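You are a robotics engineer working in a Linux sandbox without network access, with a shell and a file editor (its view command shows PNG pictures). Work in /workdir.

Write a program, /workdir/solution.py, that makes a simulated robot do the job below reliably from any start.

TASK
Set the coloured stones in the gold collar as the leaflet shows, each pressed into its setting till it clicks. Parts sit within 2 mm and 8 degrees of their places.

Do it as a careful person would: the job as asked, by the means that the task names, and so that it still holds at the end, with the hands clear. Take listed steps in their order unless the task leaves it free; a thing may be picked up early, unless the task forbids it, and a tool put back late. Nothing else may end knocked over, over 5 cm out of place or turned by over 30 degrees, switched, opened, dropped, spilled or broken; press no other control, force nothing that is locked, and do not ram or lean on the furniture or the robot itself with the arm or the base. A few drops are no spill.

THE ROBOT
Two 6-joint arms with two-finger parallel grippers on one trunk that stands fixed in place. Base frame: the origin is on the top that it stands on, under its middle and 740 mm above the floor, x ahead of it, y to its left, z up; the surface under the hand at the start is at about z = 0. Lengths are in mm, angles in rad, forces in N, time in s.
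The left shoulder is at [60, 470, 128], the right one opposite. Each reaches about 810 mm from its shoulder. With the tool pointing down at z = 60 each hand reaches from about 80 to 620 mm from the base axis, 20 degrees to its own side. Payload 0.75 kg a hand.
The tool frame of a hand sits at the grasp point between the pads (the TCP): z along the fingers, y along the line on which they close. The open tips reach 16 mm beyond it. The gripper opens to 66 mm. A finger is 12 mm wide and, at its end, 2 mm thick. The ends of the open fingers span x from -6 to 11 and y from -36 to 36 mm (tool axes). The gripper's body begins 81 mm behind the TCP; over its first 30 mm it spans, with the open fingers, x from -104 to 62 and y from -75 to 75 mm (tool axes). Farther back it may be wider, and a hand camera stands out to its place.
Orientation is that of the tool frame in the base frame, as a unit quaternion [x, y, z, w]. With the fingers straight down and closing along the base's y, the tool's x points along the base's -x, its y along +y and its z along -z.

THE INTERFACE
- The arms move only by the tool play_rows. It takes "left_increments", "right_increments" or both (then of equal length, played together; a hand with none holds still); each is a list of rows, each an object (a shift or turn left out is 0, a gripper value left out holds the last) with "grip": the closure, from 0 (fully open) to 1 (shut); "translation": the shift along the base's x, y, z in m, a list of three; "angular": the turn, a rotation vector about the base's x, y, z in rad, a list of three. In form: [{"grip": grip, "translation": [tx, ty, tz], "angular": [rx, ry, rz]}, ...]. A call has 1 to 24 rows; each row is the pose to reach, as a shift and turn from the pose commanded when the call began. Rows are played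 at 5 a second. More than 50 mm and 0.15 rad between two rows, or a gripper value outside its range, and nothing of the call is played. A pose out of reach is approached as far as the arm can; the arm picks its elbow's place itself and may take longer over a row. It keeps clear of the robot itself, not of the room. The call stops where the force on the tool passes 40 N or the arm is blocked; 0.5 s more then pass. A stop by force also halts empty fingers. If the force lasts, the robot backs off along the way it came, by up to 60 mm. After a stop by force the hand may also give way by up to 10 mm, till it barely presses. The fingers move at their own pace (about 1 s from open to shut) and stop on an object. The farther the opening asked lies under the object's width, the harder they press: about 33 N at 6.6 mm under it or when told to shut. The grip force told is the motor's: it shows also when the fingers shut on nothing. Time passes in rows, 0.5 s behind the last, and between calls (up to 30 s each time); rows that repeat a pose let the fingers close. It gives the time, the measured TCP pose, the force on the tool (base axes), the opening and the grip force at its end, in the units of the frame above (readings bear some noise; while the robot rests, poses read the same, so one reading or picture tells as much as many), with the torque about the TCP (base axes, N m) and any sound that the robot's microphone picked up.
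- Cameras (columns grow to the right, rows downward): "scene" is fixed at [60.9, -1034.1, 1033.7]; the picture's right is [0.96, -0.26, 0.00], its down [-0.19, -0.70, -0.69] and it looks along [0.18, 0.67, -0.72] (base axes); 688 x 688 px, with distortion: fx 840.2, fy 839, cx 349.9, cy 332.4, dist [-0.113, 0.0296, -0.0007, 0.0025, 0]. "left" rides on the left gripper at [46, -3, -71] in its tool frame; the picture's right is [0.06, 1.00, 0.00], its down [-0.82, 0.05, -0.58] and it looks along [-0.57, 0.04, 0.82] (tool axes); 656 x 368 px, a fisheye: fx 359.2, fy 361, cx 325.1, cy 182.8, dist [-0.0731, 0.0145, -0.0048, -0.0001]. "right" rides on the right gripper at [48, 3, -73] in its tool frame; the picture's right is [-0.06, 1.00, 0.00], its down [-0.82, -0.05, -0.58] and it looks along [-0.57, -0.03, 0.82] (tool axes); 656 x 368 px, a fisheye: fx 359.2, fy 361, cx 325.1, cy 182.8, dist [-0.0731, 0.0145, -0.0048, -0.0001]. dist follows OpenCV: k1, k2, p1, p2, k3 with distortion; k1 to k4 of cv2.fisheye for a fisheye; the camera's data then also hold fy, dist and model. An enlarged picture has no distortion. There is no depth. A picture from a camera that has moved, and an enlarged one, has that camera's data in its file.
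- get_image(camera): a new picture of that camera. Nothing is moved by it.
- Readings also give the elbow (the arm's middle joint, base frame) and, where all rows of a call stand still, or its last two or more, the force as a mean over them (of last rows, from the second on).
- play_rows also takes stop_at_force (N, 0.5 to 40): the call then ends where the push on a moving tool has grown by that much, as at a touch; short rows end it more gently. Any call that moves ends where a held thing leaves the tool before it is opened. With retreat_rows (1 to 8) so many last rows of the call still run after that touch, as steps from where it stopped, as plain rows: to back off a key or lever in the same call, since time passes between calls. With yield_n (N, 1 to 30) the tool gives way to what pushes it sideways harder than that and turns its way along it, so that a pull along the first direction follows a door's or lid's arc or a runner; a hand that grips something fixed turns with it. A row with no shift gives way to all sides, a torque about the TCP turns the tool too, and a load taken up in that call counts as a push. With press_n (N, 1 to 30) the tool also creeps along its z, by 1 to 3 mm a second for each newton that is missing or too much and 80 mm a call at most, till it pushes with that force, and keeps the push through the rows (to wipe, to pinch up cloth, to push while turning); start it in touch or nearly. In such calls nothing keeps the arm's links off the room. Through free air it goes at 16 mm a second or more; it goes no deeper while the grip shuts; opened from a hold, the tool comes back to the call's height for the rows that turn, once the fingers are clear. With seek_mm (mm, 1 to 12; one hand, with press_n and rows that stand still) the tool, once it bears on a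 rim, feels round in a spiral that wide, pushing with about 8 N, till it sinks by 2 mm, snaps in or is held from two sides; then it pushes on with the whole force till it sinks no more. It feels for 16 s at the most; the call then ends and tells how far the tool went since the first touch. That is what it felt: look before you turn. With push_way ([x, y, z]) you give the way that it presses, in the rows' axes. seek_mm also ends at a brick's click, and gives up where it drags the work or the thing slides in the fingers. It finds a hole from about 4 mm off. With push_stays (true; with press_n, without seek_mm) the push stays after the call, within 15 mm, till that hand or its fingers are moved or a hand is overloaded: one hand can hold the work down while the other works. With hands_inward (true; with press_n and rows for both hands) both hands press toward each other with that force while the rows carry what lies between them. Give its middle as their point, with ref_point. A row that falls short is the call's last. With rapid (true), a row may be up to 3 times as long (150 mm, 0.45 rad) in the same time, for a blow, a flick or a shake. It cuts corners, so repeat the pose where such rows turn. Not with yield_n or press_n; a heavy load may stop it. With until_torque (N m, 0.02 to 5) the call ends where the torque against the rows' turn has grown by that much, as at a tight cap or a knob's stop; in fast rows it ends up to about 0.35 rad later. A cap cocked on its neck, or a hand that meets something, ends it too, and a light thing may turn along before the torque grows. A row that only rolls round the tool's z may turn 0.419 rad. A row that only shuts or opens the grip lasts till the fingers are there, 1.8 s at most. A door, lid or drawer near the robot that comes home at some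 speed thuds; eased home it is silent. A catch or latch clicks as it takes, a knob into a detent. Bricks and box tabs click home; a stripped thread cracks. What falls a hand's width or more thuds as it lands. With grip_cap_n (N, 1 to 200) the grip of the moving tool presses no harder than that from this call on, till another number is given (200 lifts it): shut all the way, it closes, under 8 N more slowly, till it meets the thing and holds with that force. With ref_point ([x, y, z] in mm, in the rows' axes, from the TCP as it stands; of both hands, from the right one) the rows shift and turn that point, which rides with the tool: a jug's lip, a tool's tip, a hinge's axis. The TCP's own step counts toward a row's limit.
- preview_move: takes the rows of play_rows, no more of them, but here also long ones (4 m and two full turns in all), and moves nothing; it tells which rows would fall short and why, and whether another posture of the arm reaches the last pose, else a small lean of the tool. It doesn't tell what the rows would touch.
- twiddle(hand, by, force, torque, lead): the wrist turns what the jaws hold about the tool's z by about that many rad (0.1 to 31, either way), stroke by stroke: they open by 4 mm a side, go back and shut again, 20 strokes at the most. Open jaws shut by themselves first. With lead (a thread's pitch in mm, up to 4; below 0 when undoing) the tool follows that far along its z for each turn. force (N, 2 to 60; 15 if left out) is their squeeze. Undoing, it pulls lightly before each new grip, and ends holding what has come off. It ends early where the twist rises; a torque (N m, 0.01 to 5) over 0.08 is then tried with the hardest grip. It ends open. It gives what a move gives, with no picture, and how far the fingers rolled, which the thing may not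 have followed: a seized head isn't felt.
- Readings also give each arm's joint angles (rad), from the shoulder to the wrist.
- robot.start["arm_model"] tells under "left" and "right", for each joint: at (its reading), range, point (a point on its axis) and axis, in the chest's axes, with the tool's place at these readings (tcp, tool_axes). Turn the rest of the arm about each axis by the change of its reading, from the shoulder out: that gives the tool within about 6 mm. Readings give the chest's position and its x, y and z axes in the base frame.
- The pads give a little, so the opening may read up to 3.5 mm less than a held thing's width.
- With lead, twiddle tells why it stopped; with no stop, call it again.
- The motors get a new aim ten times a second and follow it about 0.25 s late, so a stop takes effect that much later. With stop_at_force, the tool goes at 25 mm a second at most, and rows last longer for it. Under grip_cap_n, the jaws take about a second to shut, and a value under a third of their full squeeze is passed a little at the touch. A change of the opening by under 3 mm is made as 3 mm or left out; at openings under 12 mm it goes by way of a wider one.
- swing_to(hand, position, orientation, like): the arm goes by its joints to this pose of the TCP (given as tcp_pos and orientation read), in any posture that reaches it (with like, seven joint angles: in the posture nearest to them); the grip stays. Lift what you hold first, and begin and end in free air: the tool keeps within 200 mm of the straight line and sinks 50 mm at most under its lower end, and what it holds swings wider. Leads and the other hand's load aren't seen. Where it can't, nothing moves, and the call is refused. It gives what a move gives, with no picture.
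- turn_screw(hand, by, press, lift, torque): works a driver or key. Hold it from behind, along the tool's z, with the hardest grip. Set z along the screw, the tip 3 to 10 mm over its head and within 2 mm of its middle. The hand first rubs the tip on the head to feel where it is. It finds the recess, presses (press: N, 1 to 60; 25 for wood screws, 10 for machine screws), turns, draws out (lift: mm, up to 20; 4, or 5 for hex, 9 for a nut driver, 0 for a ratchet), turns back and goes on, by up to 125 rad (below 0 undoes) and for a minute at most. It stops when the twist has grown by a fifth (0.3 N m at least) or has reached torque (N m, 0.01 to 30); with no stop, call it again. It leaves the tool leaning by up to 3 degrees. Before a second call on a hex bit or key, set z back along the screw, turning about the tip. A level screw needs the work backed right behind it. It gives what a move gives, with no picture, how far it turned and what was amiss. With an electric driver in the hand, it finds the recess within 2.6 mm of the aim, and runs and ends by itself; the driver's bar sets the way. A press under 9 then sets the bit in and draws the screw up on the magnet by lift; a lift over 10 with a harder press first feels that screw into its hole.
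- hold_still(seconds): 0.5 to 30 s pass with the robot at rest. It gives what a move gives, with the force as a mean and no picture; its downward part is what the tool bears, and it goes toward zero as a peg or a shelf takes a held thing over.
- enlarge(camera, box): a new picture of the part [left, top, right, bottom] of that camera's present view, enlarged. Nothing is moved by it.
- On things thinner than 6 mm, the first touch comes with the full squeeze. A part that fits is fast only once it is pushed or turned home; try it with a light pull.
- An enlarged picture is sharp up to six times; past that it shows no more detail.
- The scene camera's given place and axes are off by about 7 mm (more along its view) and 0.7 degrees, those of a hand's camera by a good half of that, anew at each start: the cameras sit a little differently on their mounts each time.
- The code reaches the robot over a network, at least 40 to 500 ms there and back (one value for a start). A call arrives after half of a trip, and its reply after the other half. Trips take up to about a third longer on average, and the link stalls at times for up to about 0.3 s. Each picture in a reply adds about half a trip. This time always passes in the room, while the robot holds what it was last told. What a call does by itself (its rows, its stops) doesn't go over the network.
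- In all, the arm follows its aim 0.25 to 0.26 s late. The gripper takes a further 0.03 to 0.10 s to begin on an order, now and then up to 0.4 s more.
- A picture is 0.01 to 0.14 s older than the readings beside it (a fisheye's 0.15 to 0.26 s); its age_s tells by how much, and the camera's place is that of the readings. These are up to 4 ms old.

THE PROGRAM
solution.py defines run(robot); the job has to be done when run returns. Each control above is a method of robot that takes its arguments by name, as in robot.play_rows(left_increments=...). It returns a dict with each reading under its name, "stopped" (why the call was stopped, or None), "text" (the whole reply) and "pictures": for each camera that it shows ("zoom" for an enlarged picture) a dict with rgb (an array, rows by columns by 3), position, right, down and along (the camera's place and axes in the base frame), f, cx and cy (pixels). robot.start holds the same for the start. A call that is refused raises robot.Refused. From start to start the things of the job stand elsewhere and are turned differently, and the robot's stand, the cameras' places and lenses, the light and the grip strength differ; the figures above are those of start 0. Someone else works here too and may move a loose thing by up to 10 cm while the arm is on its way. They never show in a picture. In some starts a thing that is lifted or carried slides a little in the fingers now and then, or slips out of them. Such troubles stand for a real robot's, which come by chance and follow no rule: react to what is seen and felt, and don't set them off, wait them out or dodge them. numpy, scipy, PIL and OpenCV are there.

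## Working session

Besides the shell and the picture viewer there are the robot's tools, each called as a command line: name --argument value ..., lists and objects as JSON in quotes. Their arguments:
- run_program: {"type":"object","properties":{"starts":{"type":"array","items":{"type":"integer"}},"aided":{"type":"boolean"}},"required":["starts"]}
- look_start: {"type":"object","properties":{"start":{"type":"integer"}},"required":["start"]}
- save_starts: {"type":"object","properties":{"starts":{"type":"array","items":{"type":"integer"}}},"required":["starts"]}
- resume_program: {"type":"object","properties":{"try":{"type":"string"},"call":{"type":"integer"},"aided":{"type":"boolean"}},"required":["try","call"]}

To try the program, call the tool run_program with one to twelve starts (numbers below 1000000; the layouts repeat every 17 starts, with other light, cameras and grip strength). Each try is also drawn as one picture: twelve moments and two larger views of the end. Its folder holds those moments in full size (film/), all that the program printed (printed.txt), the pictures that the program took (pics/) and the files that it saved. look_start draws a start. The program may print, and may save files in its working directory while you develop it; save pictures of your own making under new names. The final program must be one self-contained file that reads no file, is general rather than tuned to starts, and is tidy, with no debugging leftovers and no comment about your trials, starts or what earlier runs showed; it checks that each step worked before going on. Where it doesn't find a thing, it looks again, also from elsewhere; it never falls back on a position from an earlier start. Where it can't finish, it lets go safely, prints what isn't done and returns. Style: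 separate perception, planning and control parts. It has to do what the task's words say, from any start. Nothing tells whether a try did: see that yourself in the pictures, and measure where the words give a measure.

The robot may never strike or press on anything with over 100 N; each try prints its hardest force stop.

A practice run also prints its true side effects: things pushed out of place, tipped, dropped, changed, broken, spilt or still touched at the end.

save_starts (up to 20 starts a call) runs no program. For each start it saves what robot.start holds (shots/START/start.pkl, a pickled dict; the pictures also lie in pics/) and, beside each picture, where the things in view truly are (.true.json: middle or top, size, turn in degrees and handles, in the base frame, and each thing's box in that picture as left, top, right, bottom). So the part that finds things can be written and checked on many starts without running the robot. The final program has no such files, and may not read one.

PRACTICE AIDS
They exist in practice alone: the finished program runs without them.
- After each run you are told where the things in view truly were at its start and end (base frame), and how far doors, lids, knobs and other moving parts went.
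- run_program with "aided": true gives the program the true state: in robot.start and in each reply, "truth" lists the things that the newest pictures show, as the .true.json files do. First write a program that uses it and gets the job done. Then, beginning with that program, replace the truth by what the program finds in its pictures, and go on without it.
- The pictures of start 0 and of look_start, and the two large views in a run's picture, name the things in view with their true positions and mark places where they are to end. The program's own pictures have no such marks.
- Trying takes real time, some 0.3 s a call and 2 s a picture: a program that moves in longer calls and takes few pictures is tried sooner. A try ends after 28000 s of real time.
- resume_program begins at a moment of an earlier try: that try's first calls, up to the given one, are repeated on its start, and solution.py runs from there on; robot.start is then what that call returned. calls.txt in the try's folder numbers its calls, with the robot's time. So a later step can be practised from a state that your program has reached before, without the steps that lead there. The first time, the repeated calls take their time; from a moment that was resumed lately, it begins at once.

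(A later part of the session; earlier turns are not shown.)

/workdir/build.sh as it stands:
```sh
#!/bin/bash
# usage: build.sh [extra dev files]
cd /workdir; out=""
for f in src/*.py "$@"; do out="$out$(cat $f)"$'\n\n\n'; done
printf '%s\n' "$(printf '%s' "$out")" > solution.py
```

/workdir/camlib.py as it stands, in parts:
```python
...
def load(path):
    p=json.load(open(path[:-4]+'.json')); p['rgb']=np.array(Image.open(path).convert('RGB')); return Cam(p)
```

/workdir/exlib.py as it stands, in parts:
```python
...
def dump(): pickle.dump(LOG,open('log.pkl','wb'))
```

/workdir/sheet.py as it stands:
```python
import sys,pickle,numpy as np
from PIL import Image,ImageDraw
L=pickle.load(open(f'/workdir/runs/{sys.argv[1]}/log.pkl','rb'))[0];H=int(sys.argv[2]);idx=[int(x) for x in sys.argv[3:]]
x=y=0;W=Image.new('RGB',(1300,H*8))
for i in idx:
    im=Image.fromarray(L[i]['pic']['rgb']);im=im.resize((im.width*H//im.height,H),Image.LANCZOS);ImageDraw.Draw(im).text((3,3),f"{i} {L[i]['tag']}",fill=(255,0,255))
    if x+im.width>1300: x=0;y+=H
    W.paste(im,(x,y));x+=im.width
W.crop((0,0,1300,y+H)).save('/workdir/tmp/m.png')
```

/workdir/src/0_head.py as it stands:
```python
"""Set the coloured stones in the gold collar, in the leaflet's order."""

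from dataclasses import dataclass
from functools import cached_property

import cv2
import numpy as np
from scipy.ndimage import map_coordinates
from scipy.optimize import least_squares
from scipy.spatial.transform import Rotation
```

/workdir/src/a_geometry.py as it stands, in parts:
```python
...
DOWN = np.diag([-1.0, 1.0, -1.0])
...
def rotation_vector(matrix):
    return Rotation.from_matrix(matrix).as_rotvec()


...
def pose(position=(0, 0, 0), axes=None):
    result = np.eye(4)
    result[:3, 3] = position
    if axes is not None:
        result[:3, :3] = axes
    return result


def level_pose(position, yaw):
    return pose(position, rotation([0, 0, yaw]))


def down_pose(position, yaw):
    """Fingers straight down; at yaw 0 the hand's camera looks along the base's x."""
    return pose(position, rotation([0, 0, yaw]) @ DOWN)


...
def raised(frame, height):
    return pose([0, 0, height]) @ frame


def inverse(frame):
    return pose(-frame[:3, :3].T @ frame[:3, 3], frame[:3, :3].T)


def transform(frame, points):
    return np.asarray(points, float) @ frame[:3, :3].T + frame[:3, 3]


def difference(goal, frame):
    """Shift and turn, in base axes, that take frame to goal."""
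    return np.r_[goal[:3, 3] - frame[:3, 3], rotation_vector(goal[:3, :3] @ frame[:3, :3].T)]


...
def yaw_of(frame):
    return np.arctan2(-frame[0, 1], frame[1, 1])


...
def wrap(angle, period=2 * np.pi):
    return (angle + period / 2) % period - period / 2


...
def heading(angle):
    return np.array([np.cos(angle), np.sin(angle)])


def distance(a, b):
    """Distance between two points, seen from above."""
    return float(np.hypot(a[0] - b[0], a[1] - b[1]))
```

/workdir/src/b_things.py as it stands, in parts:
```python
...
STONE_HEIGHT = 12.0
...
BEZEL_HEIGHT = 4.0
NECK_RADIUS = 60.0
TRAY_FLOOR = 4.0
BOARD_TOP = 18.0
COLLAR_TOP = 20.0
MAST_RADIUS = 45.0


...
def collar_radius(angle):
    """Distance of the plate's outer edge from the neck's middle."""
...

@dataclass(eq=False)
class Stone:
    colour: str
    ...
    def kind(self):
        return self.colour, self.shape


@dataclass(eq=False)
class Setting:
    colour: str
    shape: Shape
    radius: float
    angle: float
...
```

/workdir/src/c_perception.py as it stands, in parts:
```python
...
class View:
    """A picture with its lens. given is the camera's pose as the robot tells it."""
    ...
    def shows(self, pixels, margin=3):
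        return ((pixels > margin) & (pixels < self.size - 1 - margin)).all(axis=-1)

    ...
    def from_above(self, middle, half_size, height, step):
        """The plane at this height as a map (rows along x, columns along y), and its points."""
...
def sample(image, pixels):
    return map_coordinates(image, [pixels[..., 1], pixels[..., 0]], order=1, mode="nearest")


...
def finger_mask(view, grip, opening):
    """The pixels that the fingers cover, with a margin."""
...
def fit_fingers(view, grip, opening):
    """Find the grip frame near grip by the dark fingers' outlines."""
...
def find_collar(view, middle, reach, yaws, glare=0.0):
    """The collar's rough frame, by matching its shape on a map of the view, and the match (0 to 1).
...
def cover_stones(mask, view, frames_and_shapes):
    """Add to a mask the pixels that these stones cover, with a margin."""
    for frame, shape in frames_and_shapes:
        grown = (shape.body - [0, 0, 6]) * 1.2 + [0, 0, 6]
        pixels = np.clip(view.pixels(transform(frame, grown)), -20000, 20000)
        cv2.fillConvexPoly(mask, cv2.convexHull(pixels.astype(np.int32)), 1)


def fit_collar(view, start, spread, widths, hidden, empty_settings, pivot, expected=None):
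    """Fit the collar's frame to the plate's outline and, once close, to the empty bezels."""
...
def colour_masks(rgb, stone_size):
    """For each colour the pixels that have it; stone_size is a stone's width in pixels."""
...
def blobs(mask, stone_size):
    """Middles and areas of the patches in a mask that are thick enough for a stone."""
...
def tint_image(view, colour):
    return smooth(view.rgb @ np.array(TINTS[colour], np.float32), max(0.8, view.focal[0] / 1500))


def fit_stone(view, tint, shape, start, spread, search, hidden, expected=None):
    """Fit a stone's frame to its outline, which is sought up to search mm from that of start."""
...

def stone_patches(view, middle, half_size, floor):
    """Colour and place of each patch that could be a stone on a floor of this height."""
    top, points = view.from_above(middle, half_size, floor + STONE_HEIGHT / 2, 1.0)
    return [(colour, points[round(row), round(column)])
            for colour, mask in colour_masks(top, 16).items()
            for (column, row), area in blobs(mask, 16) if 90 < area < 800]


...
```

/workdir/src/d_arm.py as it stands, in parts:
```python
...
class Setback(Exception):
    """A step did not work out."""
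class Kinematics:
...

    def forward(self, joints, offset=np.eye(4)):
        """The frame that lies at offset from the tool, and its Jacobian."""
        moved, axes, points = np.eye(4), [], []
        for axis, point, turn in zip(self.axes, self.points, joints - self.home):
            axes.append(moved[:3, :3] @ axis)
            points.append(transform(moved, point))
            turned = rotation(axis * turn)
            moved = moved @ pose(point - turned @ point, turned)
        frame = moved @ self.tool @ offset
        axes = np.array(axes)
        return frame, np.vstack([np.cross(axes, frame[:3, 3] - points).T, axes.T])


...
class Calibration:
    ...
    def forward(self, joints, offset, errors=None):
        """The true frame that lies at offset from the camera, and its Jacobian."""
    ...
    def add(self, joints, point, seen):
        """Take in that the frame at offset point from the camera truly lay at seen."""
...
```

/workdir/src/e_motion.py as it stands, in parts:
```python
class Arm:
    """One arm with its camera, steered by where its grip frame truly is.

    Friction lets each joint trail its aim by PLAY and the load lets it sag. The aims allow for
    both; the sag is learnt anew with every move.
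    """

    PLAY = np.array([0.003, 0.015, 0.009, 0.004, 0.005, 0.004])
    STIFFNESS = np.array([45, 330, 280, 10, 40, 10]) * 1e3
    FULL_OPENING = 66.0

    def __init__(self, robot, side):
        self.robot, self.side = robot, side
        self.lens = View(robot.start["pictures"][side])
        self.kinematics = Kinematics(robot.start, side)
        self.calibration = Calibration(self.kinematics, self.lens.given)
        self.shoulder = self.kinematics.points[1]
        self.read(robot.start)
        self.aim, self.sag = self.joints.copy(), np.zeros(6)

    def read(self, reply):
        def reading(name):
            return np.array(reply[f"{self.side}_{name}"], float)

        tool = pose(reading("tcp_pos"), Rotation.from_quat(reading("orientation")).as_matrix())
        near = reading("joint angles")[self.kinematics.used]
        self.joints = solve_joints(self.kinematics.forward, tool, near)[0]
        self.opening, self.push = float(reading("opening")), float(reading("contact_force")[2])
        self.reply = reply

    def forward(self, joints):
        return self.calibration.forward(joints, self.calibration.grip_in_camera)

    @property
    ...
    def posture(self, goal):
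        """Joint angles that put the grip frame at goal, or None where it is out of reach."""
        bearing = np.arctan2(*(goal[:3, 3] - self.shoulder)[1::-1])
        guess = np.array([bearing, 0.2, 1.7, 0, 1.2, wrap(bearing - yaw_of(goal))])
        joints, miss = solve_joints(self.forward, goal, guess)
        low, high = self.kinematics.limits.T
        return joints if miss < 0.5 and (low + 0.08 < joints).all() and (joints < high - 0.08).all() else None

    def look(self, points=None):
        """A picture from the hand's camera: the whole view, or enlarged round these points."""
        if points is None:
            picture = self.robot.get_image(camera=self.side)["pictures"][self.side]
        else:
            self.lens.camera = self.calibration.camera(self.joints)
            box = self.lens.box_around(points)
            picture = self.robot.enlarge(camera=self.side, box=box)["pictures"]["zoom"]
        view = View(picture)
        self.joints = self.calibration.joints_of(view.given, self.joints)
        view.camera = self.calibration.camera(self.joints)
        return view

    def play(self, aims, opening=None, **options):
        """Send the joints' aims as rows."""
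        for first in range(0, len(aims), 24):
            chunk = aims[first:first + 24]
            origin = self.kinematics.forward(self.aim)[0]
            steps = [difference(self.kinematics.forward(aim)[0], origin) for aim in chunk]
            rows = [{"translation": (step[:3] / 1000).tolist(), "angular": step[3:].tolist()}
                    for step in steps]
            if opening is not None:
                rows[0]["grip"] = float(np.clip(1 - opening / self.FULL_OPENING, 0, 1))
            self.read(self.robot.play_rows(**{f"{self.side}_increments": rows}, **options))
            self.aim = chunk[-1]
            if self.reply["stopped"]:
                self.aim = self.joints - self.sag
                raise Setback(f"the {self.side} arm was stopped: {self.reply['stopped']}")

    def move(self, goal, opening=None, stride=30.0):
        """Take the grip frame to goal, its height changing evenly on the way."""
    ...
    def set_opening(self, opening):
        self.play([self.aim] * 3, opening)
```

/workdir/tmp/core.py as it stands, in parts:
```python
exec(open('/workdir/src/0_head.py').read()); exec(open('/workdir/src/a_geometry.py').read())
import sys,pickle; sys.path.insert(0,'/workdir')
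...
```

```bash
cd /workdir && git init -q . 2>/dev/null; mv src/d_arm.py src/e_arm.py; mv src/e_motion.py src/f_motion.py; python - <<'E'
p='/workdir/src/b_things.py'; s=open(p).read()
s=s.replace('''COLLAR_TOP = 20.0
MAST_RADIUS = 45.0
''','''COLLAR_TOP = 21.0
BOARD_CORNERS = np.array([[-140.0, -125.0], [68.0, 125.0]])
BIB_MIDDLE = np.array([-85.0, 0.0, 0.0])
''')
s=s.replace('''@dataclass(eq=False)
class Stone:''','''def floor_height(collar, place):
    """Height of what lies under a place: the collar's plate, its board or a tray."""
    local = transform(inverse(collar), [place[0], place[1], COLLAR_TOP])[:2]
    angle = np.arctan2(local[1], -local[0])
    if abs(angle) < np.pi / 2 and NECK_RADIUS < np.hypot(*local) < collar_radius(angle):
        return COLLAR_TOP
    on_board = ((BOARD_CORNERS[0] < local) & (local < BOARD_CORNERS[1])).all()
    return BOARD_TOP if on_board else TRAY_FLOOR


@dataclass(eq=False)
class Stone:''')
s=s.replace('''        return self.colour, self.shape


@dataclass(eq=False)
class Setting''','''        return self.colour, self.shape

    def __str__(self):
        return f"{self.colour} {self.shape.name} stone"


@dataclass(eq=False)
class Setting''')
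open(p,'w').write(s)
p='/workdir/src/a_geometry.py'; s=open(p).read()
s+='''

def around(place, radius):
    """Six points on a ball round a place."""
    return np.asarray(place) + radius * np.vstack([np.eye(3), -np.eye(3)])
'''
open(p,'w').write(s)

p='/workdir/src/c_perception.py'; s=open(p).read()
a=s.index('def stone_patches')
s=s[:a]+'''def stone_patches(view, collar, middle, half_size):
    """Colour and place of each patch near middle that could be a stone."""
    height = floor_height(collar, middle) + STONE_HEIGHT / 2
    top, points = view.from_above(middle, half_size, height, 1.0)
    eye, patches = view.camera[:3, 3], []
    for colour, mask in colour_masks(top, 16).items():
        for (column, row), area in blobs(mask, 16):
            ray = points[round(row), round(column)] - eye
            for floor in (COLLAR_TOP, BOARD_TOP, TRAY_FLOOR):
                place = eye + ray * (floor + STONE_HEIGHT / 2 - eye[2]) / ray[2]
                if floor_height(collar, place) >= floor:
                    break
            if 80 < area < 900:
                patches.append((colour, place))
    return patches


def recognise(view, colour, place, hidden):
    """The upright stone of this colour whose middle shows at place, or None if there is none."""
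    tint = tint_image(view, colour)
    foot, spread = place - [0, 0, STONE_HEIGHT / 2], [6, 6, 4, 0.004, 0.004, 0.4]
    fits = [(fit_stone(view, tint, shape, level_pose(foot, yaw), spread, 2.5, hidden), shape)
            for name, shape, _, _ in LEAFLET if name == colour
            for yaw in np.arange(0, shape.symmetry + 0.01, 0.53)]
    fit, shape = max(fits, key=lambda pair: pair[0].matched)
    return Stone(colour, shape, fit.frame, 1 - fit.share) if fit.share > 0.6 and fit.matched > 30 else None


def obstacles_around(view, stone, hidden):
    """Points near a stone where something stands out from the floor."""
    own = hidden.copy()
    cover_stones(own, view, [(stone.frame, stone.shape)])
    top, points = view.from_above(stone.place, 30, stone.place[2], 1.0)
    pixels = view.pixels(points)
    usable = view.shows(pixels) & (sample(own, pixels) == 0)
    floor = np.median(top[usable], axis=0)
    stands_out = (top > 1.5 * floor + 12).any(axis=2) & usable
    return points[cv2.morphologyEx(stands_out.astype(np.uint8), cv2.MORPH_OPEN, np.ones((2, 2))) > 0]
'''
open(p,'w').write(s)

p='/workdir/src/f_motion.py'; s=open(p).read()
s=s.replace('''        self.shoulder = self.kinematics.points[1]
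        self.read(robot.start)
''','''        self.shoulder = self.kinematics.points[1]
        self.load, self.clicked = None, False
        self.read(robot.start)
''')
s=s.replace('''        self.reply = reply
''','''        self.clicked |= any(word in str(reply.get("heard")) for word in ("snap", "click"))
''')
s=s.replace('''            self.read(self.robot.play_rows(**{f"{self.side}_increments": rows}, **options))
            self.aim = chunk[-1]
            if self.reply["stopped"]:
                self.aim = self.joints - self.sag
                raise Setback(f"the {self.side} arm was stopped: {self.reply['stopped']}")
''','''            reply = self.robot.play_rows(**{f"{self.side}_increments": rows})
            self.read(reply)
            self.aim = chunk[-1]
            if reply["stopped"]:
                self.aim = self.joints - self.sag
                raise Setback(f"the {self.side} arm was stopped: {reply['stopped']}")
''').replace("def play(self, aims, opening=None, **options):","def play(self, aims, opening=None):")
s=s.replace('''    def look(self, points=None):''','''    def hidden(self, view):
        return finger_mask(view, self.grip, self.opening)

    def look(self, points=None):''')
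s+='''
    def rise(self, height, opening=None):
        """Go straight up till the grip frame is at least this high."""
        grip = self.grip
        if grip[2, 3] < height - 3:
            self.move(down_pose([*grip[:2, 3], height], yaw_of(grip)), opening)

    def line_up(self, offset, target, tolerance=0.4):
        """Trim the wrist till the shoulder alone would lower the frame at offset onto target.

        A fading shake leaves a joint in the middle of its play, where it then stays.
        """
        for _ in range(10):
            frame, jacobian = self.forward(self.joints, offset)
            way = jacobian[:3, 1] / jacobian[2, 1]
            miss = target - frame[:3, 3] - way * (target[2] - frame[2, 3])
            if np.linalg.norm(miss) < tolerance:
                return
            change = np.r_[0, 0, 0, np.linalg.solve(jacobian[:2, 3:5], miss[:2]), 0]
            trimmed = np.abs(change) > 0.001
            end = self.joints + change
            aim = np.where(trimmed, end - self.sag, self.aim)
            self.play([aim + trimmed * swing for swing in self.SHAKE])
            self.sag = self.sag + 0.6 * trimmed * (self.joints - end)

    def lower(self, depth):
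        """Let the shoulder alone lower the hand by depth, or till it rests on something."""
        per_mm = np.eye(6)[1] / -self.forward(self.joints)[1][2, 1]
        aim = self.aim.copy()
        aim[1] = self.joints[1] - self.sag[1] + self.PLAY[1]
        self.play([aim + per_mm * depth * share for share in (0.1, 0.4, 0.7, 1, 1)])

    def press(self, most):
        """Press straight down ever harder, till a click is heard or the force is most; then ease off."""
        resting = self.aim
        per_newton = -self.forward(self.joints)[1][2] / self.STIFFNESS
        for force in np.arange(5, most + 1, 4):
            if self.clicked or self.push > most - 4:
                break
            self.play([resting + force * per_newton] * 2)
        self.play([resting])
'''
s=s.replace('''    def forward(self, joints):
        return self.calibration.forward(joints, self.calibration.grip_in_camera)
''','''    def forward(self, joints, offset=np.eye(4)):
        """The true frame that lies at offset from the grip frame, and its Jacobian."""
        return self.calibration.forward(joints, self.calibration.grip_in_camera @ offset)
''')
s=s.replace("    FULL_OPENING = 66.0\n","    SHAKE = (0.02, -0.016, 0.012, -0.009, 0.006, -0.004, 0.0)\n    FULL_OPENING = 66.0\n")
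open(p,'w').write(s)
E
cat > src/d_planning.py <<'E'
# ---------------------------------------------------------------------------
# Planning
# ---------------------------------------------------------------------------

GRIP_HEIGHT = 4.0
CARRY_HEIGHT = COLLAR_TOP + STONE_HEIGHT + 11
HAND_CORNERS = np.array([[-104.0, -75.0], [90.0, 75.0]])
MAST_RADIUS = 45.0
ARM_FOOT_RADIUS = 60.0


def crowding(arm, collar, grip):
    """How far the hand's body would reach toward the mast, its arm's foot or the leaflet behind the board."""
    overlap = 0.0
    for middle, radius in (((0, 0), MAST_RADIUS), (arm.shoulder, ARM_FOOT_RADIUS)):
        local = transform(inverse(grip), [middle[0], middle[1], grip[2, 3]])[:2]
        gap = np.linalg.norm(local - np.clip(local, *HAND_CORNERS))
        overlap += max(radius + 25 - gap, 0)
    corners = [[x, y, 0] for x in HAND_CORNERS[:, 0] for y in HAND_CORNERS[:, 1]]
    behind = transform(inverse(collar) @ grip, corners)[:, 0].max() - BOARD_CORNERS[1, 0]
    return overlap + max(behind - 60, 0)


def cheapest(arm, collar, options):
    """Of (cost, grip frame) options the reachable frame with the least cost and crowding, or None."""
    ranked = sorted(options, key=lambda option: option[0] + crowding(arm, collar, option[1]))
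    return next((grip for _, grip in ranked if arm.posture(grip) is not None), None)


def plan_parking(arm):
    return down_pose([arm.shoulder[0] + 240, arm.shoulder[1], 190], 0.0)


def plan_view(arm, collar, target, height, yaw):
    """A grip frame this far above target from which the camera sees it, best along yaw."""
    options = []
    for turn in np.radians(np.arange(-180, 180, 20)):
        for slant in np.radians([32, 40, 47, 53]):
            for aside in np.radians([0, -22, 22]):
                way = yaw + turn + aside
                camera = target[:2] - (height + 89) * np.tan(slant) * heading(way)
                grip = down_pose([*(camera + 40 * heading(yaw + turn)), target[2] + height], yaw + turn)
                if distance(grip[:3, 3], arm.shoulder) < arm.REACH:
                    options.append((30 * abs(turn) + 30 * slant + 15 * abs(aside), grip))
    return cheapest(arm, collar, options)


def plan_grasp(arm, collar, stone, obstacles, best_yaw):
    """The grip frame and the opening for taking a stone by its narrow sides, clear of obstacles."""
    def room(grip):
        local = transform(inverse(grip), obstacles.reshape(-1, 3))
        return np.abs(local[np.abs(local[:, 0]) < 8, 1]).min(initial=40) - stone.shape.half_width

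    step = stone.shape.symmetry or np.pi / 12
    yaws = (yaw_of(stone.frame) if stone.shape.symmetry else best_yaw) + np.arange(0, 6.28, step)
    grips = [down_pose(transform(stone.frame, [0, 0, GRIP_HEIGHT]), yaw) for yaw in yaws]
    grip = cheapest(arm, collar, [(6 * max(11 - room(grip), 0) + 4 * abs(wrap(yaw - best_yaw)), grip)
                                  for yaw, grip in zip(yaws, grips)])
    if grip is None:
        raise Setback(f"the {stone} is out of the {arm.side} arm's reach")
    return grip, 2 * stone.shape.half_width + np.clip(2 * (room(grip) - 4), 6, 11)


def plan_rest(arm, collar, stones):
    """A grip frame for setting a stone down on the board's free corner, which both arms reach."""
    side = -np.sign(collar[1, 3])
    spots = [transform(collar, [x, side * y, BOARD_TOP - COLLAR_TOP])
             for x, y in ((-112, 102), (-124, 76), (-86, 110))]
    options = []
    for rank, spot in enumerate(spots):
        gap = min([distance(stone.place, spot) for stone in stones], default=100)
        for turn in np.radians(np.arange(-180, 180, 20)):
            grip = down_pose(spot + [0, 0, GRIP_HEIGHT], yaw_of(arm.grip) + turn)
            options.append((20 * rank + 10 * max(32 - gap, 0) + 4 * abs(turn), grip))
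    grip = cheapest(arm, collar, options)
    if grip is None:
        raise Setback(f"the {arm.side} arm reaches no free place on the board")
    return grip


def search_places(collar, last_seen):
    """Where to look for a stone: where one was last seen, beside the board, then all over the bench."""
    beside = [(-40, -260), (-40, 260)]
    elsewhere = [(x, y) for y in (-220, 220, -60, 60, -380, 380) for x in (-130, 30)]
    places = [transform(collar, [x, y, 0]) for x, y in beside + elsewhere]
    return [np.r_[place[:2], TRAY_FLOOR] for place in last_seen + places]
E
sed -i 's/    FULL_OPENING = 66.0/    FULL_OPENING = 66.0\n    REACH = 585.0/' src/f_motion.py
cat > src/g_job.py <<'E'
class Jeweller:
    """Does the job. The arm nearer to the collar sets the stones; the other one passes some to it."""

    def __init__(self, robot):
        self.robot = robot
        self.arms = [Arm(robot, "left"), Arm(robot, "right")]
        self.settings = [Setting(colour, shape, radius, np.radians(angle))
                         for colour, shape, radius, angles in LEAFLET for angle in angles]
        self.stones, self.last_seen = [], []
        self.collar = self.setter = self.working = None

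    def work(self):
        for arm in sorted(self.arms, key=lambda arm: abs(arm.grip[1, 3])):
            arm.move(plan_parking(arm), Arm.FULL_OPENING)
        self.locate_collar()
        for setting in self.settings:
            for _ in range(8):
                try:
                    self.fill(setting)
                    break
                except Setback as setback:
                    print(f"{setting}: {setback}")
                    self.recover()

    def fill(self, setting):
        if not setting.filled:
            stone = self.find(setting.kind)
            if self.arm_for(stone.place) is not self.setter:
                helper = self.arm_for(stone.place)
                self.pick(helper, stone)
                stone = self.put_down(helper)
            self.pick(self.setter, stone, yaw_of(self.collar @ setting.local))
            self.insert(setting)
        if not setting.clicked:
            self.press_home(setting)
        print(f"{setting}: clicked")

    # --- Sharing the bench ---

    def arm_for(self, place):
        if distance(place, self.setter.shoulder) < Arm.REACH - 25:
            return self.setter
        return min(self.arms, key=lambda arm: distance(place, arm.shoulder))

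    def use(self, arm):
        """Park the other arm and make this one ready."""
        if self.working not in (None, arm):
            self.park()
        self.working = arm
        if not arm.calibration.sightings:
            self.calibrate(arm)

    def park(self):
        self.working.rise(CARRY_HEIGHT + 25)
        self.working.move(plan_parking(self.working), Arm.FULL_OPENING)
        self.working = None

    def recover(self):
        """Bring the working hand back to a known state: empty and above the work."""
        arm = self.working
        if arm is None:
            return
        try:
            if arm.load and arm.holds(arm.load):
                self.put_down(arm)
            elif arm.load:
                self.last_seen = [arm.grip[:3, 3]]
        except Setback as setback:
            print(setback)
        if arm.load:
            arm.set_opening(2 * arm.load.shape.half_width + 7)
            arm.load = None
        arm.rise(CARRY_HEIGHT + 15)

    # --- Finding the collar ---

    def locate_collar(self):
        for _ in range(3):
            view = View(self.robot.get_image(camera="scene")["pictures"]["scene"])
            rough, score = find_collar(view, (300, 0), 330, np.radians(np.arange(-180, 180, 6)))
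            if score > 0.45:
                yaws = yaw_of(rough) + np.radians(np.arange(-5, 6))
                self.collar = find_collar(view, rough[:2, 3], 10, yaws)[0]
                self.setter = min(self.arms, key=lambda arm: distance(rough[:3, 3], arm.shoulder))
                return
        raise Setback("the collar is not in view")

    def sight_collar(self, arm, view, start, spread, widths, pivot):
        """The collar's frame as this view shows it, or None; the arm's calibration learns from it."""
        hidden = arm.hidden(view)
        standing = [(self.collar @ setting.local, setting.shape) for setting in self.settings if setting.filled]
        if arm.load:
            standing.append((arm.grip @ arm.load.frame, arm.load.shape))
        cover_stones(hidden, view, standing)
        empty = [setting for setting in self.settings if not setting.filled]
        fit = fit_collar(view, start, spread, widths, hidden, empty, pivot)
        if fit.share < 0.5 or fit.matched < 50:
            return None
        seen = inverse(view.camera) @ fit.frame @ pose(pivot)
        arm.calibration.add(arm.joints, seen, self.collar @ pose(pivot))
        return inverse(view.camera) @ fit.frame

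    def calibrate(self, arm):
        """Learn where the arm's fingers and camera truly are by looking at the collar from several sides."""
        bib, yaw = transform(self.collar, BIB_MIDDLE), yaw_of(self.collar)
        ahead = yaw if arm is self.setter else np.arctan2(*(bib - arm.shoulder)[1::-1])
        brightest = 0
        for height, turn in ((120, 0), (90, 1), (90, -1), (70, 0.5), (140, -0.5), (100, 1.5), (100, -1.5)):
            grip = plan_view(arm, self.collar, bib, height, ahead + turn)
            if grip is None or len(arm.calibration.sightings) >= 3:
                continue
            arm.move(grip, Arm.FULL_OPENING)
            view = arm.look()
            fingers = copy(view)
            fingers.rgb = brightest = np.maximum(brightest, view.rgb)
            fit = fit_fingers(fingers, arm.grip, arm.opening)
            if fit.share > 0.7:
                arm.calibration.grip_in_camera = inverse(view.camera) @ fit.frame
            rough, _ = find_collar(view, self.collar[:2, 3], 44, yaw + np.radians(np.arange(-10, 11, 2)), 0.8)
            for start in (rough, self.collar):
                spread, widths = [10, 10, 10, 0.06, 0.06, 0.06], (20, 14, 8, 4, 3, 2)
                if self.sight_collar(arm, view, start, spread, widths, BIB_MIDDLE) is not None:
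                    break
        if not arm.calibration.sightings:
            raise Setback(f"the {arm.side} camera does not make out the collar")

    # --- Finding stones ---

    def find(self, kind):
        """A loose stone of this kind, searching the bench if none is known."""
        places = iter(search_places(self.collar, self.last_seen))
        self.last_seen = []
        while not any(stone.kind == kind for stone in self.stones):
            place = next(places, None)
            if place is None:
                raise Setback("no such stone was found")
            self.survey(place)
        return min((stone for stone in self.stones if stone.kind == kind),
                   key=lambda stone: distance(stone.place, self.setter.shoulder))

    def loose_patches(self, view, middle, radius):
        """The patches near middle that are not stones in their settings."""
        seats = [transform(self.collar @ setting.local, [0, 0, 0]) for setting in self.settings if setting.filled]
        return [(colour, place) for colour, place in stone_patches(view, self.collar, middle, radius + 15)
                if distance(place, middle) < radius and all(distance(place, seat) > 10 for seat in seats)]

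    def note(self, stone):
        self.stones = [known for known in self.stones if distance(known.place, stone.place) > 12] + [stone]

    def survey(self, middle):
        """Look over the bench round middle and note the stones there."""
        arm = min(self.arms, key=lambda arm: distance(middle, arm.shoulder))
        self.use(arm)
        grip = plan_view(arm, self.collar, middle, 180, yaw_of(self.collar))
        if grip is None:
            return
        arm.rise(CARRY_HEIGHT + 15)
        arm.move(grip, Arm.FULL_OPENING)
        places = [place for _, place in self.loose_patches(arm.look(), middle, 170)]
        while places:
            group = [place for place in places if distance(place, places[0]) < 130]
            places = [place for place in places if distance(place, places[0]) >= 130]
            view = arm.look(np.vstack([around(place, 22) for place in group]))
            hidden = arm.hidden(view)
            for colour, place in self.loose_patches(view, middle, 170):
                stone = recognise(view, colour, place, hidden)
                if stone:
                    self.note(stone)

    def sight_stone(self, arm, stone, radius):
        """The stone as the hand's camera shows it now, and the obstacles round it."""
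        view = arm.look(around(stone.place, radius))
        hidden = arm.hidden(view)
        places = [place for colour, place in self.loose_patches(view, stone.place, radius) if colour == stone.colour]
        for place in sorted(places, key=lambda place: distance(place, stone.place)):
            seen = recognise(view, stone.colour, place, hidden)
            if seen and seen.kind == stone.kind:
                return seen, obstacles_around(view, seen, hidden)
        self.last_seen = [stone.place]
        raise Setback("the stone is not where it was")

    # --- Handling stones ---

    def pick(self, arm, stone, best_yaw=None):
        """Take a stone, looking at it again from above and from close by."""
        self.use(arm)
        best_yaw = yaw_of(arm.grip) if best_yaw is None else best_yaw
        self.stones.remove(stone)
        grip, _ = plan_grasp(arm, self.collar, stone, np.zeros((0, 3)), best_yaw)
        arm.rise(CARRY_HEIGHT + 10)
        arm.move(raised(grip, CARRY_HEIGHT + 15 - grip[2, 3]), Arm.FULL_OPENING)
        stone, obstacles = self.sight_stone(arm, stone, 32)
        grip, opening = plan_grasp(arm, self.collar, stone, obstacles, yaw_of(grip))
        if abs(wrap(yaw_of(grip) - yaw_of(arm.grip))) > 0.3:
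            arm.move(raised(grip, CARRY_HEIGHT + 5 - grip[2, 3]), opening)
        arm.move(raised(grip, 16), opening)
        stone, _ = self.sight_stone(arm, stone, 20)
        turn = wrap(yaw_of(stone.frame) - yaw_of(grip), stone.shape.symmetry) if stone.shape.symmetry else 0
        grip = down_pose(transform(stone.frame, [0, 0, GRIP_HEIGHT]), yaw_of(grip) + turn)
        if distance(grip[:3, 3], arm.grip[:3, 3]) > 3:
            arm.move(raised(grip, 14))
        self.last_seen = [stone.place]
        arm.move(grip, stride=8)
        if arm.grip[2, 3] > grip[2, 3] + 1.5:
            arm.move(grip)
        if arm.grip[2, 3] > grip[2, 3] + 3:
            raise Setback("the fingers did not get down beside the stone")
        arm.set_opening(0)
        x, _, z = (inverse(arm.grip) @ stone.frame)[:3, 3]
        arm.load = Stone(stone.colour, stone.shape, pose([x, 0, z], DOWN))
        if not arm.holds(arm.load):
            raise Setback("the fingers did not close on the stone")
        self.last_seen = []

    def carry(self, arm, frame):
        """Take the held stone, just clear of everything, to above this frame."""
        lift = arm.load.frame[2, 3]
        arm.rise(CARRY_HEIGHT + lift)
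        arm.move(raised(frame, CARRY_HEIGHT - frame[2, 3]) @ inverse(arm.load.frame))
        if not arm.holds(arm.load):
            raise Setback("the stone slipped out of the fingers")

    def let_go(self, arm):
        """Open the fingers just clear of the held stone and lift them; gives the stone as it was left."""
        stone = Stone(arm.load.colour, arm.load.shape, arm.grip @ arm.load.frame)
        arm.set_opening(2 * stone.shape.half_width + 6)
        arm.load = None
        arm.rise(arm.grip[2, 3] + 22)
        return stone

    def put_down(self, arm):
        """Set the held stone down on the board, and give it as it lies there."""
        grip = plan_rest(arm, self.collar, self.stones)
        frame = level_pose(grip[:3, 3] - [0, 0, GRIP_HEIGHT], yaw_of(grip))
        self.carry(arm, frame)
        arm.move(raised(frame, 5) @ inverse(arm.load.frame))
        arm.lower((arm.grip @ arm.load.frame)[2, 3] - BOARD_TOP + 3)
        stone = self.let_go(arm)
        self.note(stone)
        return stone

    def measure_load(self, arm):
        """See how the stone sits between the fingers."""
        stone = arm.load
        view = arm.look(around((arm.grip @ stone.frame @ pose([0, 0, 6]))[:3, 3], 18))
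        fit = fit_stone(view, tint_image(view, stone.colour), stone.shape, arm.grip @ stone.frame,
                        [2, 2, 2, 0.004, 0.004, 0.1], 2.5, arm.hidden(view))
        if fit.share < 0.6 or fit.matched < 16:
            raise Setback("the stone does not sit well in the fingers")
        stone.frame = inverse(arm.grip) @ fit.frame

    def insert(self, setting):
        """Lower the held stone into its setting and let go of it."""
        arm, seat = self.setter, self.collar @ setting.local
        arm.clicked = False
        for nudge in ((0, 0), (0, 0), (0.9, 0), (-0.9, 0), (0, 0.9), (0, -0.9)):
            self.carry(arm, seat @ pose([setting.radius - 38, 0, 0]))
            self.measure_load(arm)
            self.carry(arm, seat)
            view = arm.look()
            seen = self.sight_collar(arm, view, self.collar, [2, 2, 2, 0.01, 0.01, 0.01], (12, 8, 4, 3, 2),
                                     setting.local[:3, 3])
            if seen is None:
                print(f"{setting}: the collar is hard to make out from here")
            found = seat if seen is None else arm.calibration.camera(arm.joints) @ seen @ setting.local
            rim = found @ pose([*nudge, BEZEL_HEIGHT])
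            arm.move(raised(rim, 3.5) @ inverse(arm.load.frame))
            arm.line_up(arm.load.frame, rim[:3, 3])
            arm.lower((arm.grip @ arm.load.frame)[2, 3] - rim[2, 3] + 6)
            if arm.clicked or (arm.grip @ arm.load.frame)[2, 3] < rim[2, 3] - 1:
                arm.press(10)
                setting.filled, setting.clicked = True, arm.clicked
                self.let_go(arm)
                return
            print(f"{setting}: the stone met the bezel's rim")
        raise Setback("the stone does not go into its setting")

    def press_home(self, setting):
        """Press on the stone with the shut fingers till it clicks."""
        arm, seat = self.setter, self.collar @ setting.local
        self.use(arm)
        top = transform(seat, [0, 0, STONE_HEIGHT + 1])
        if distance(arm.grip[:3, 3], top) > 10:
            arm.rise(CARRY_HEIGHT + 10)
            arm.move(down_pose(top + [0, 0, 20], yaw_of(seat)))
        arm.set_opening(0)
        arm.clicked = False
        arm.move(down_pose(top + [0, 0, 4], yaw_of(seat)))
        arm.line_up(np.eye(4), top, 0.8)
        arm.lower(arm.grip[2, 3] - top[2] + 4)
        if not arm.clicked and abs(arm.grip[2, 3] - top[2]) > 2.5:
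            setting.filled, self.last_seen = False, [top]
            raise Setback("the stone does not sit in its setting")
        try:
            arm.press(38)
        finally:
            setting.clicked = arm.clicked
        arm.rise(CARRY_HEIGHT + 10)
        if not setting.clicked:
            raise Setback("no click was heard")

    def finish(self):
        """Let go, take the hands away and tell what is left undone."""
        try:
            self.recover()
            if self.working:
                self.park()
        except Setback as setback:
            print(setback)
        undone = [str(setting) for setting in self.settings if not setting.clicked]
        print("Not done: " + "; ".join(undone) if undone else "All stones are set and have clicked.")


def run(robot):
    jeweller = Jeweller(robot)
    try:
        jeweller.work()
    except Setback as setback:
        print(setback)
    jeweller.finish()
E
cat >> src/f_motion.py <<'E'

    def holds(self, stone):
        """Whether the shut fingers stand as far apart as this stone is wide."""
        return -4.5 < self.opening - 2 * stone.shape.half_width < 1.5
E
sed -i 's/^from dataclasses import dataclass/from copy import copy\nfrom dataclasses import dataclass/' src/0_head.py
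cat > dev.py <<'E'
import pickle,time,sys,traceback
np.set_printoptions(suppress=True,linewidth=200,precision=2)
LOG=[];MOVES=[];OUT=open('dev.txt','w');T0=time.time()
DEG=np.r_[1,1,1,57.3,57.3,57.3]
_print=print
def dev(*a): _print(*a,file=OUT,flush=True)
def print(*a):
    dev('>>',*a)
    if not str(a[0]).endswith('clicked'): _print(*a)
class Spy:
    def __init__(s,robot): s._r=robot;s.start=robot.start;s.Refused=robot.Refused;s.last=None;s.n=0
    def __getattr__(s,n):
        f=getattr(s._r,n)
        def g(**k):
            r=f(**k);s.last=r;s.n+=1
            odd=[l for l in r['text'].split('\n') if not l.startswith(('left','right','chest','time','truth')) and n not in('enlarge','get_image')]
            if odd: dev('   TEXT',s.n,[o[:300] for o in odd])
            return r
        return g
def wrapm(cls,name,after):
    f=getattr(cls,name)
    def g(self,*a,**k):
        r=f(self,*a,**k);after(self,r,*a,**k);return r
    setattr(cls,name,g)
def _look(self,v,points=None):
    r=self.robot.last;tag=sys._getframe(2).f_code.co_name;pic=dict(list(r['pictures'].values())[0]);pic['rgb']=cv2.imencode('.png',np.asarray(pic['rgb']))[1]
    LOG.append(dict(tag=tag,call=self.robot.n,side=self.side,pic=pic,camera=v.camera,joints=self.joints,opening=self.opening,truth=r.get('truth'),grip=self.grip,load=copy(self.load) and (self.load.colour,self.load.shape.name,self.load.frame.copy()),collar=JOB.collar,filled=[x.filled for x in JOB.settings]))
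    dev(f' [{len(LOG)-1}] call {self.robot.n} {self.side} {tag}')
wrapm(Arm,'look',_look)
def _mv(self,r,goal,*a,**k):
    d=difference(self.grip,goal);MOVES.append((self.side,self.joints,self.posture(goal),self.sag,d,sys._getframe(2).f_code.co_name))
    if np.linalg.norm(d[:3])>5: dev('  move off',d*DEG,sys._getframe(2).f_code.co_name)
wrapm(Arm,'move',_mv)
def _lower(self,r,depth):
    f=self.grip@self.load.frame if self.load else self.grip
    near=min((JOB.collar@x.local for x in JOB.settings),key=lambda s:distance(s[:3,3],f[:3,3]))
    dev('  lowered',round(depth,1),transform(inverse(near),f[:3,3]),self.push,sys._getframe(2).f_code.co_name)
wrapm(Arm,'lower',_lower)
def _lu(self,r,offset,target,tolerance=0):
    f,j=self.forward(self.joints,offset);way=j[:3,1]/j[2,1];dev('  lined',target-f[:3,3]-way*(target[2]-f[2,3]),'call',self.robot.n)
wrapm(Arm,'line_up',_lu)
def _play(self,r,*a,**k):
    if sys._getframe(2).f_code.co_name=='press': dev('    push',round(self.push),round(self.grip[2,3],1),self.clicked)
wrapm(Arm,'play',_play)
def wrapf(name,after):
    f=globals()[name]
    def g(*a,**k):
        r=f(*a,**k);after(r,*a,**k);return r
    globals()[name]=g
wrapf('fit_collar',lambda r,v,st,sp,w,h,e,piv:dev('  collar',difference(r.frame@pose(piv),JOB.collar@pose(piv))*DEG,r.matched,round(r.share,2)))
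wrapf('fit_fingers',lambda r,v,g,o:dev('  fingers',(inverse(g)@r.frame)[:3,3],round(r.share,2)))
wrapf('recognise',lambda r,v,c,p,h:dev('  rec',c,p.round(),r and (r.shape.name,r.frame[:3,3].round(1),round(np.degrees(yaw_of(r.frame))),round(r.misfit,2))) if r or c!='white' else None)
def _fs(r,v,t,sh,start,*a,**k):
    if sys._getframe(2).f_code.co_name=='measure_load': dev('  load',(inverse(start)@r.frame)[:3,3],np.degrees(rotation_vector((inverse(start)@r.frame)[:3,:3])),r.matched,round(r.share,2))
wrapf('fit_stone',_fs)
wrapm(Jeweller,'pick',lambda s,r,arm,*a:dev('  picked',arm.load,arm.load.frame[:3,3],arm.opening,'call',s.robot.n))
def run(robot):
    global JOB
    robot=Spy(robot);JOB=Jeweller(robot)
    try:
        try: JOB.work()
        except Setback as e: print(e)
        JOB.finish()
    finally:
        pickle.dump((LOG,MOVES),open('log.pkl','wb'));dev('real',round(time.time()-T0),'cpu',round(time.process_time()))
E
sed -i "s/Image.fromarray(L\[i\]\['pic'\]\['rgb'\])/Image.fromarray(cv2.imdecode(L[i]['pic']['rgb'],1))/; s/^import sys,/import cv2,sys,/" sheet.py
./build.sh dev.py && python -c "import ast;ast.parse(open('solution.py').read())"
```

```text
(no output)
```

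run_program --starts '[3]' --aided true

```text
start 3: the program crashed; ended at 1071 s after 746 calls; force stops 0; side effects: none; picture: runs/013_start3/film.png
truly, at the start (base frame, mm): white round stone middle [301.0, -368.0, 10.0], turned -76.0 degrees; green square stone middle [214.0, 180.0, 10.0], turned 92.0 degrees; yellow round stone middle [272.0, 182.0, 10.0], turned 30.0 degrees; red square stone middle [333.0, -405.0, 10.0], turned -42.0 degrees; yellow round stone middle [244.0, -374.0, 10.0], turned -6.0 degrees; green square stone middle [217.0, 102.0, 10.0], turned 88.0 degrees; white round stone middle [309.0, -446.0, 10.0], turned 77.0 degrees; blue oval stone middle [275.0, 104.0, 10.0], turned 64.0 degrees; teal oval stone middle [302.0, 145.0, 10.0], turned -17.0 degrees; red oval stone middle [245.0, 142.0, 10.0], turned 1.0 degrees; red oval stone middle [219.0, -415.0, 10.0], turned 37.0 degrees; teal oval stone middle [188.0, 140.0, 10.0], turned -77.0 degrees; blue oval stone middle [251.0, -451.0, 10.0], turned 15.0 degrees; stone tray middle [276.0, -410.0, 6.0], turned -85.0 degrees; leaflet middle [554.0, 610.0, 133.0], turned -90.0 degrees; white ladybird earring middle [409.0, 397.0, 5.0], turned -48.0 degrees
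truly, at the end (base frame, mm): white round stone middle [301.0, -368.0, 10.0], turned -76.0 degrees; green square stone middle [261.0, -68.0, 27.0], turned 137.0 degrees; yellow round stone middle [245.0, -92.0, 27.0], turned 35.0 degrees; red square stone middle [240.0, -120.0, 27.0], turned 89.0 degrees; yellow round stone middle [245.0, -148.0, 27.0], turned -6.0 degrees; green square stone middle [261.0, -172.0, 27.0], turned 44.0 degrees; white round stone middle [309.0, -446.0, 10.0], turned 77.0 degrees; blue oval stone middle [255.0, -35.0, 27.0], turned 35.0 degrees; teal oval stone middle [228.0, -63.0, 27.0], turned -124.0 degrees; red oval stone middle [213.0, -140.0, 27.0], turned -78.0 degrees; red oval stone middle [219.0, -415.0, 10.0], turned 37.0 degrees; teal oval stone middle [228.0, -177.0, 27.0], turned -56.0 degrees; blue oval stone middle [255.0, -205.0, 27.0], turned -35.0 degrees; stone tray middle [276.0, -410.0, 6.0], turned -85.0 degrees; red ladybird earring middle [344.0, 396.0, 5.0], turned -132.0 degrees; red ladybird earring middle [271.0, 399.0, 5.0], turned -129.0 degrees
: the stone is not where it was
white round stone at -66 degrees: the stone is not where it was
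white round stone at -66 degrees: the stone is not where it was
white round stone at -66 degrees: the stone is not where it was
white round stone at +66 degrees: the stone is not where it was
white round stone at +66 degrees: the stone is not where it was
white round stone at +66 degrees: the stone is not where it was
white round stone at +66 degrees: the stone is not where it was
white round stone at +66 degrees: the stone is not where it was
white round stone at +66 degrees: the stone is not where it was
white round stone at +66 degrees: the stone is not where it was
white round stone at +66 degrees: the stone is not where it was
green square stone at +44 degrees: no such stone was found
red oval stone at -11 degrees: the fingers did not get down beside the stone
red oval stone at +11 degrees: the fingers did not get down beside the stone
Traceback (most recent call last):
  File "solution.py", line 1328, in run
    try: JOB.work()
         ~~~~~~~~^^
  File "solution.py", line 964, in work
    self.fill(setting)
    ~~~~~~~~~^^^^^^^^^
  File "solution.py", line 977, in fill
    self.pick(self.setter, stone, yaw_of(self.collar @ setting.local))
    ~~~~~~~~~^^^^^^^^^^^^^^^^^^^^^^^^^^^^^^^^^^^^^^^^^^^^^^^^^^^^^^^^^
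  File "solution.py", line 1290, in g
    r=f(self,*a,**k);after(self,r,*a,**k);return r
  File "solution.py", line 1148, in pick
    arm.move(grip, stride=8)
    ~~~~~~~~^^^^^^^^^^^^^^^^
  File "solution.py", line 1290, in g
    r=f(self,*a,**k);after(self,r,*a,**k);return r
  File "solution.py", line 894, in move
    self.play(aims + [aims[-1], end - self.sag], opening)
    ~~~~~~~~~^^^^^^^^^^^^^^^^^^^^^^^^^^^^^^^^^^^^^^^^^^^^
  File "solution.py", line 1290, in g
    r=f(self,*a,**k);after(self,r,*a,**k);return r
  File "solution.py", line 869, in play
    reply = self.robot.play_rows(**{f"{self.side}_increments": rows})
  File "solution.py", line 1282, in g
    r=f(**k);s.last=r;s.n+=1
Refused: row 1 steps farther than a row can; nothing moved
```

```bash
cd /workdir && R=runs/013_start3; head -32 $R/dev.txt | cut -c1-150; echo ...; grep -n "no such" -B14 $R/dev.txt | cut -c1-150 | tail -16; echo ...; grep -E "move off|TEXT" $R/dev.txt | grep -v snap | cut -c1-200 | head -30; tail -22 $R/dev.txt | cut -c1-150
```

```text
 [0] call 5 right calibrate
  fingers [-4.05  2.28 -3.79] 1.0
  collar [-5.33  5.53  5.98  2.23  1.74 -4.11] 438 0.77
 [1] call 7 right calibrate
  fingers [-0.01 -0.01 -0.01] 1.0
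  collar [-1.22 -3.16 -0.62 -0.04  0.33  0.17] 613 0.77
 [2] call 9 right calibrate
  fingers [-0.02  0.   -0.01] 1.0
  collar [ 2.34 -1.61 -0.23  0.31 -0.02 -0.04] 621 0.79
 [3] call 11 right survey
 [4] call 12 right survey
  rec red [ 336. -397.   10.] ('square', array([ 340.9, -398.8,    1.3]), 50, 0.36)
  rec yellow [ 246. -369.   10.] ('round', array([ 248.5, -370.4,    1.7]), 4, 0.02)
  rec white [ 306. -363.   10.] ('round', array([ 306.1, -362.7,    2.8]), -5, 0.17)
 [5] call 13 right survey
 [6] call 15 right sight_stone
  rec white [ 299. -365.   10.] ('round', array([ 299.7, -365. ,    4.2]), -1, 0.16)
 [7] call 17 right sight_stone
>> white round stone at -66 degrees: the stone is not where it was
 [8] call 20 right survey
 [9] call 21 right survey
  rec red [ 222. -414.   10.] ('oval', array([ 222.2, -414.5,    3.7]), 129, 0.05)
  rec red [ 335. -399.   10.] ('square', array([ 339.7, -401.4,   -0.9]), 50, 0.12)
  rec yellow [ 245. -372.   10.] ('round', array([ 245.3, -372. ,    3.2]), 0, 0.05)
  rec blue [ 255. -450.   10.] ('oval', array([ 255.6, -450.3,    3.1]), 107, 0.05)
  rec white [ 304. -365.   10.] ('round', array([ 303.5, -364.5,    3. ]), 6, 0.0)
 [10] call 22 right survey
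 [11] call 23 right survey
  rec red [ 335. -399.   10.] ('square', array([ 338.6, -401. ,    0.4]), 50, 0.38)
 [12] call 25 right sight_stone
  rec white [ 300. -365.   10.] ('round', array([ 299.7, -364.8,    3.9]), -2, 0.05)
 [13] call 27 right sight_stone
...
393- [158] call 297 left survey
394- [159] call 298 left survey
395-  rec red [183. 330.  10.] None
396-  rec red [245. 407.  10.] None
397-  rec red [250. 324.  10.] None
398-  rec yellow [265. 190.  10.] None
399-  rec green [384. 333.  10.] None
400- [160] call 299 left survey
401-  rec red [239. 146.  10.] ('oval', array([239.9, 144.1,   1. ]), 93, 0.06)
402-  rec yellow [265. 187.  10.] ('round', array([264.9, 186.2,   3.2]), -3, 0.05)
403-  rec green [208. 182.  10.] None
404-  rec blue [270. 110.  10.] ('oval', array([272. , 107.4,   1.2]), -22, 0.02)
405- [161] call 300 left survey
406-  rec green [384. 333.  10.] None
407:>> green square stone at +44 degrees: no such stone was found
...
  move off [-0.74  1.53 -9.77  0.78  0.27 -0.02] calibrate
  move off [ 1.01  0.44 -6.6   0.93  0.11 -0.  ] rise
  move off [-2.64  0.31  7.07 -0.46 -1.54 -0.22] park
  move off [ 1.48 -2.29 -5.89 -0.47  0.7   0.12] pick
  move off [ 0.37 -1.69 -7.41 -0.94  0.22 -0.12] rise
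  move off [-0.32  0.13  5.82  0.12 -0.62 -0.03] survey
  move off [ 0.38  1.45 -7.31  0.8   0.17 -0.02] rise
  move off [-1.58  0.18  7.76 -0.46 -1.77 -0.1 ] park
  move off [-0.67 -2.19 -5.13 -1.54  0.03 -0.21] pick
  move off [ 0.59 -0.37 -7.3  -0.98  0.17  0.04] rise
  move off [ 0.96 -0.29  5.2   0.4  -0.53  0.55] carry
  move off [-0.67 -0.89 -7.12 -0.94  0.37  0.44] rise
  move off [ 1.01  2.2   5.06  1.56 -1.47  0.01] pick
  move off [-0.95 -0.46 -5.16 -0.38 -0.33 -0.08] carry
  move off [-0.21  0.97 -6.82  0.68  0.25 -0.01] rise
  move off [-1.8  -1.33  8.29 -0.91 -1.41 -0.2 ] park
  move off [-0.54 -1.25 -7.61 -0.7   0.19  0.01] rise
  move off [ 2.6   1.59  4.25 -0.04 -0.14 -0.3 ] pick
  move off [ 1.47  1.15  6.    1.18 -0.32 -0.3 ] pick
  move off [-0.44  0.26 -7.02  0.93  0.37  0.02] rise
  move off [-0.94 -0.44  7.95 -0.57 -1.54 -0.32] park
  move off [ 0.07 -1.32 -7.77 -0.81 -0.12  0.15] rise
  move off [ 1.11 -0.62  5.63  0.26 -0.42 -0.06] carry
  move off [-0.71  1.03 -8.02 -0.58  0.28  0.34] rise
  move off [-0.45  1.53  5.45  0.72 -1.98  0.17] park
  move off [ 0.09  0.66 -6.11  0.71  0.31  0.12] rise
  move off [-1.01 -0.52  6.98 -0.92 -1.86 -0.34] park
  move off [-1.05 -1.   -6.36 -0.85  0.05 -0.13] rise
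  move off [-1.18 -0.93 -7.26  0.75  0.52 -0.07] rise
  move off [-1.13 -1.31 -7.43 -0.56  0.48 -0.1 ] rise
  rec red [ 223. -414.   10.] ('oval', array([ 222.7, -413.6,    4.6]), 129, 0.05)
  move off [-13.78  -6.03  41.34   0.29   0.8    0.14] pick
  move off [-16.55  -6.18  37.85   0.     0.83  -0.06] pick
  move off [-16.75  -6.19  37.56   0.01   0.83  -0.06] pick
>> red oval stone at +11 degrees: the fingers did not get down beside the stone
  move off [ 2.27  2.83 25.95  0.22  2.13  0.01] rise
  move off [-38.17  58.31 -12.65   0.75   4.41   0.8 ] survey
 [246] call 738 right survey
 [247] call 739 right survey
  rec red [ 227. -411.   10.] ('oval', array([ 230.4, -412.4,    2.3]), 127, 0.03)
  rec white [ 314. -363.   10.] ('round', array([ 312.1, -361.8,    2.7]), 0, 0.34)
  rec white [ 323. -441.   10.] ('round', array([ 321.1, -440. ,    2.8]), 5, 0.38)
 [248] call 740 right survey
  rec white [ 314. -363.   10.] ('round', array([ 311.7, -361.8,    2.8]), 3, 0.36)
  move off [-36.67  -2.68  25.02  -1.39   1.03   4.11] pick
 [249] call 742 right sight_stone
  rec red [ 223. -413.   10.] ('oval', array([ 222.8, -413.9,    4.5]), 129, 0.02)
  move off [-29.4   -2.3   59.04  -1.35   1.14   2.77] pick
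 [250] call 744 right sight_stone
  rec red [ 223. -413.   10.] ('oval', array([ 222.9, -413.5,    4.4]), 129, 0.02)
  move off [-34.57 -10.18  61.44  -1.95   2.61   1.24] pick
real 1328 cpu 59
```

```bash
cd /workdir && cat > ex9.py <<'E'
def run(robot):
    np.set_printoptions(suppress=True,linewidth=200,precision=1)
    first=True
    for side,pts in (('right',((223,-413),(250,-420),(275,-420))),('left',((119,55),(150,80)))):
        a=Arm(robot,side);a.move(plan_parking(a));A=a.kinematics.forward(a.aim)[0]
        for p in pts:
            out=[]
            for yaw in range(-150,181,30):
                g=down_pose([*p,8],np.radians(yaw));q=a.posture(g)
                if q is None: out.append(f'{yaw}:none');continue
                rows=[]
                for qq in (a.aim+(q-a.aim)*.5,a.posture(raised(g,60)),q):
                    d=difference(a.kinematics.forward(qq)[0],A);rows.append({'translation':(d[:3]/1000).tolist(),'angular':d[3:].tolist()})
                r=robot.preview_move(**{side+'_increments':rows})
                if first or (yaw in(-60,120) and p[0]==223): print(yaw,{k:str(v)[:420] for k,v in r.items() if k not in('truth','pictures','text')},r['text'][:420]);first=False
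                out.append(f"{yaw}:{len(r['text'])}")
            print(side,p,round(distance(p,a.shoulder)),' '.join(out))
E
./build.sh ex9.py; python sheet.py 013_start3 260 4 6 7 13 160 249 250
```

```text
(no output)
```

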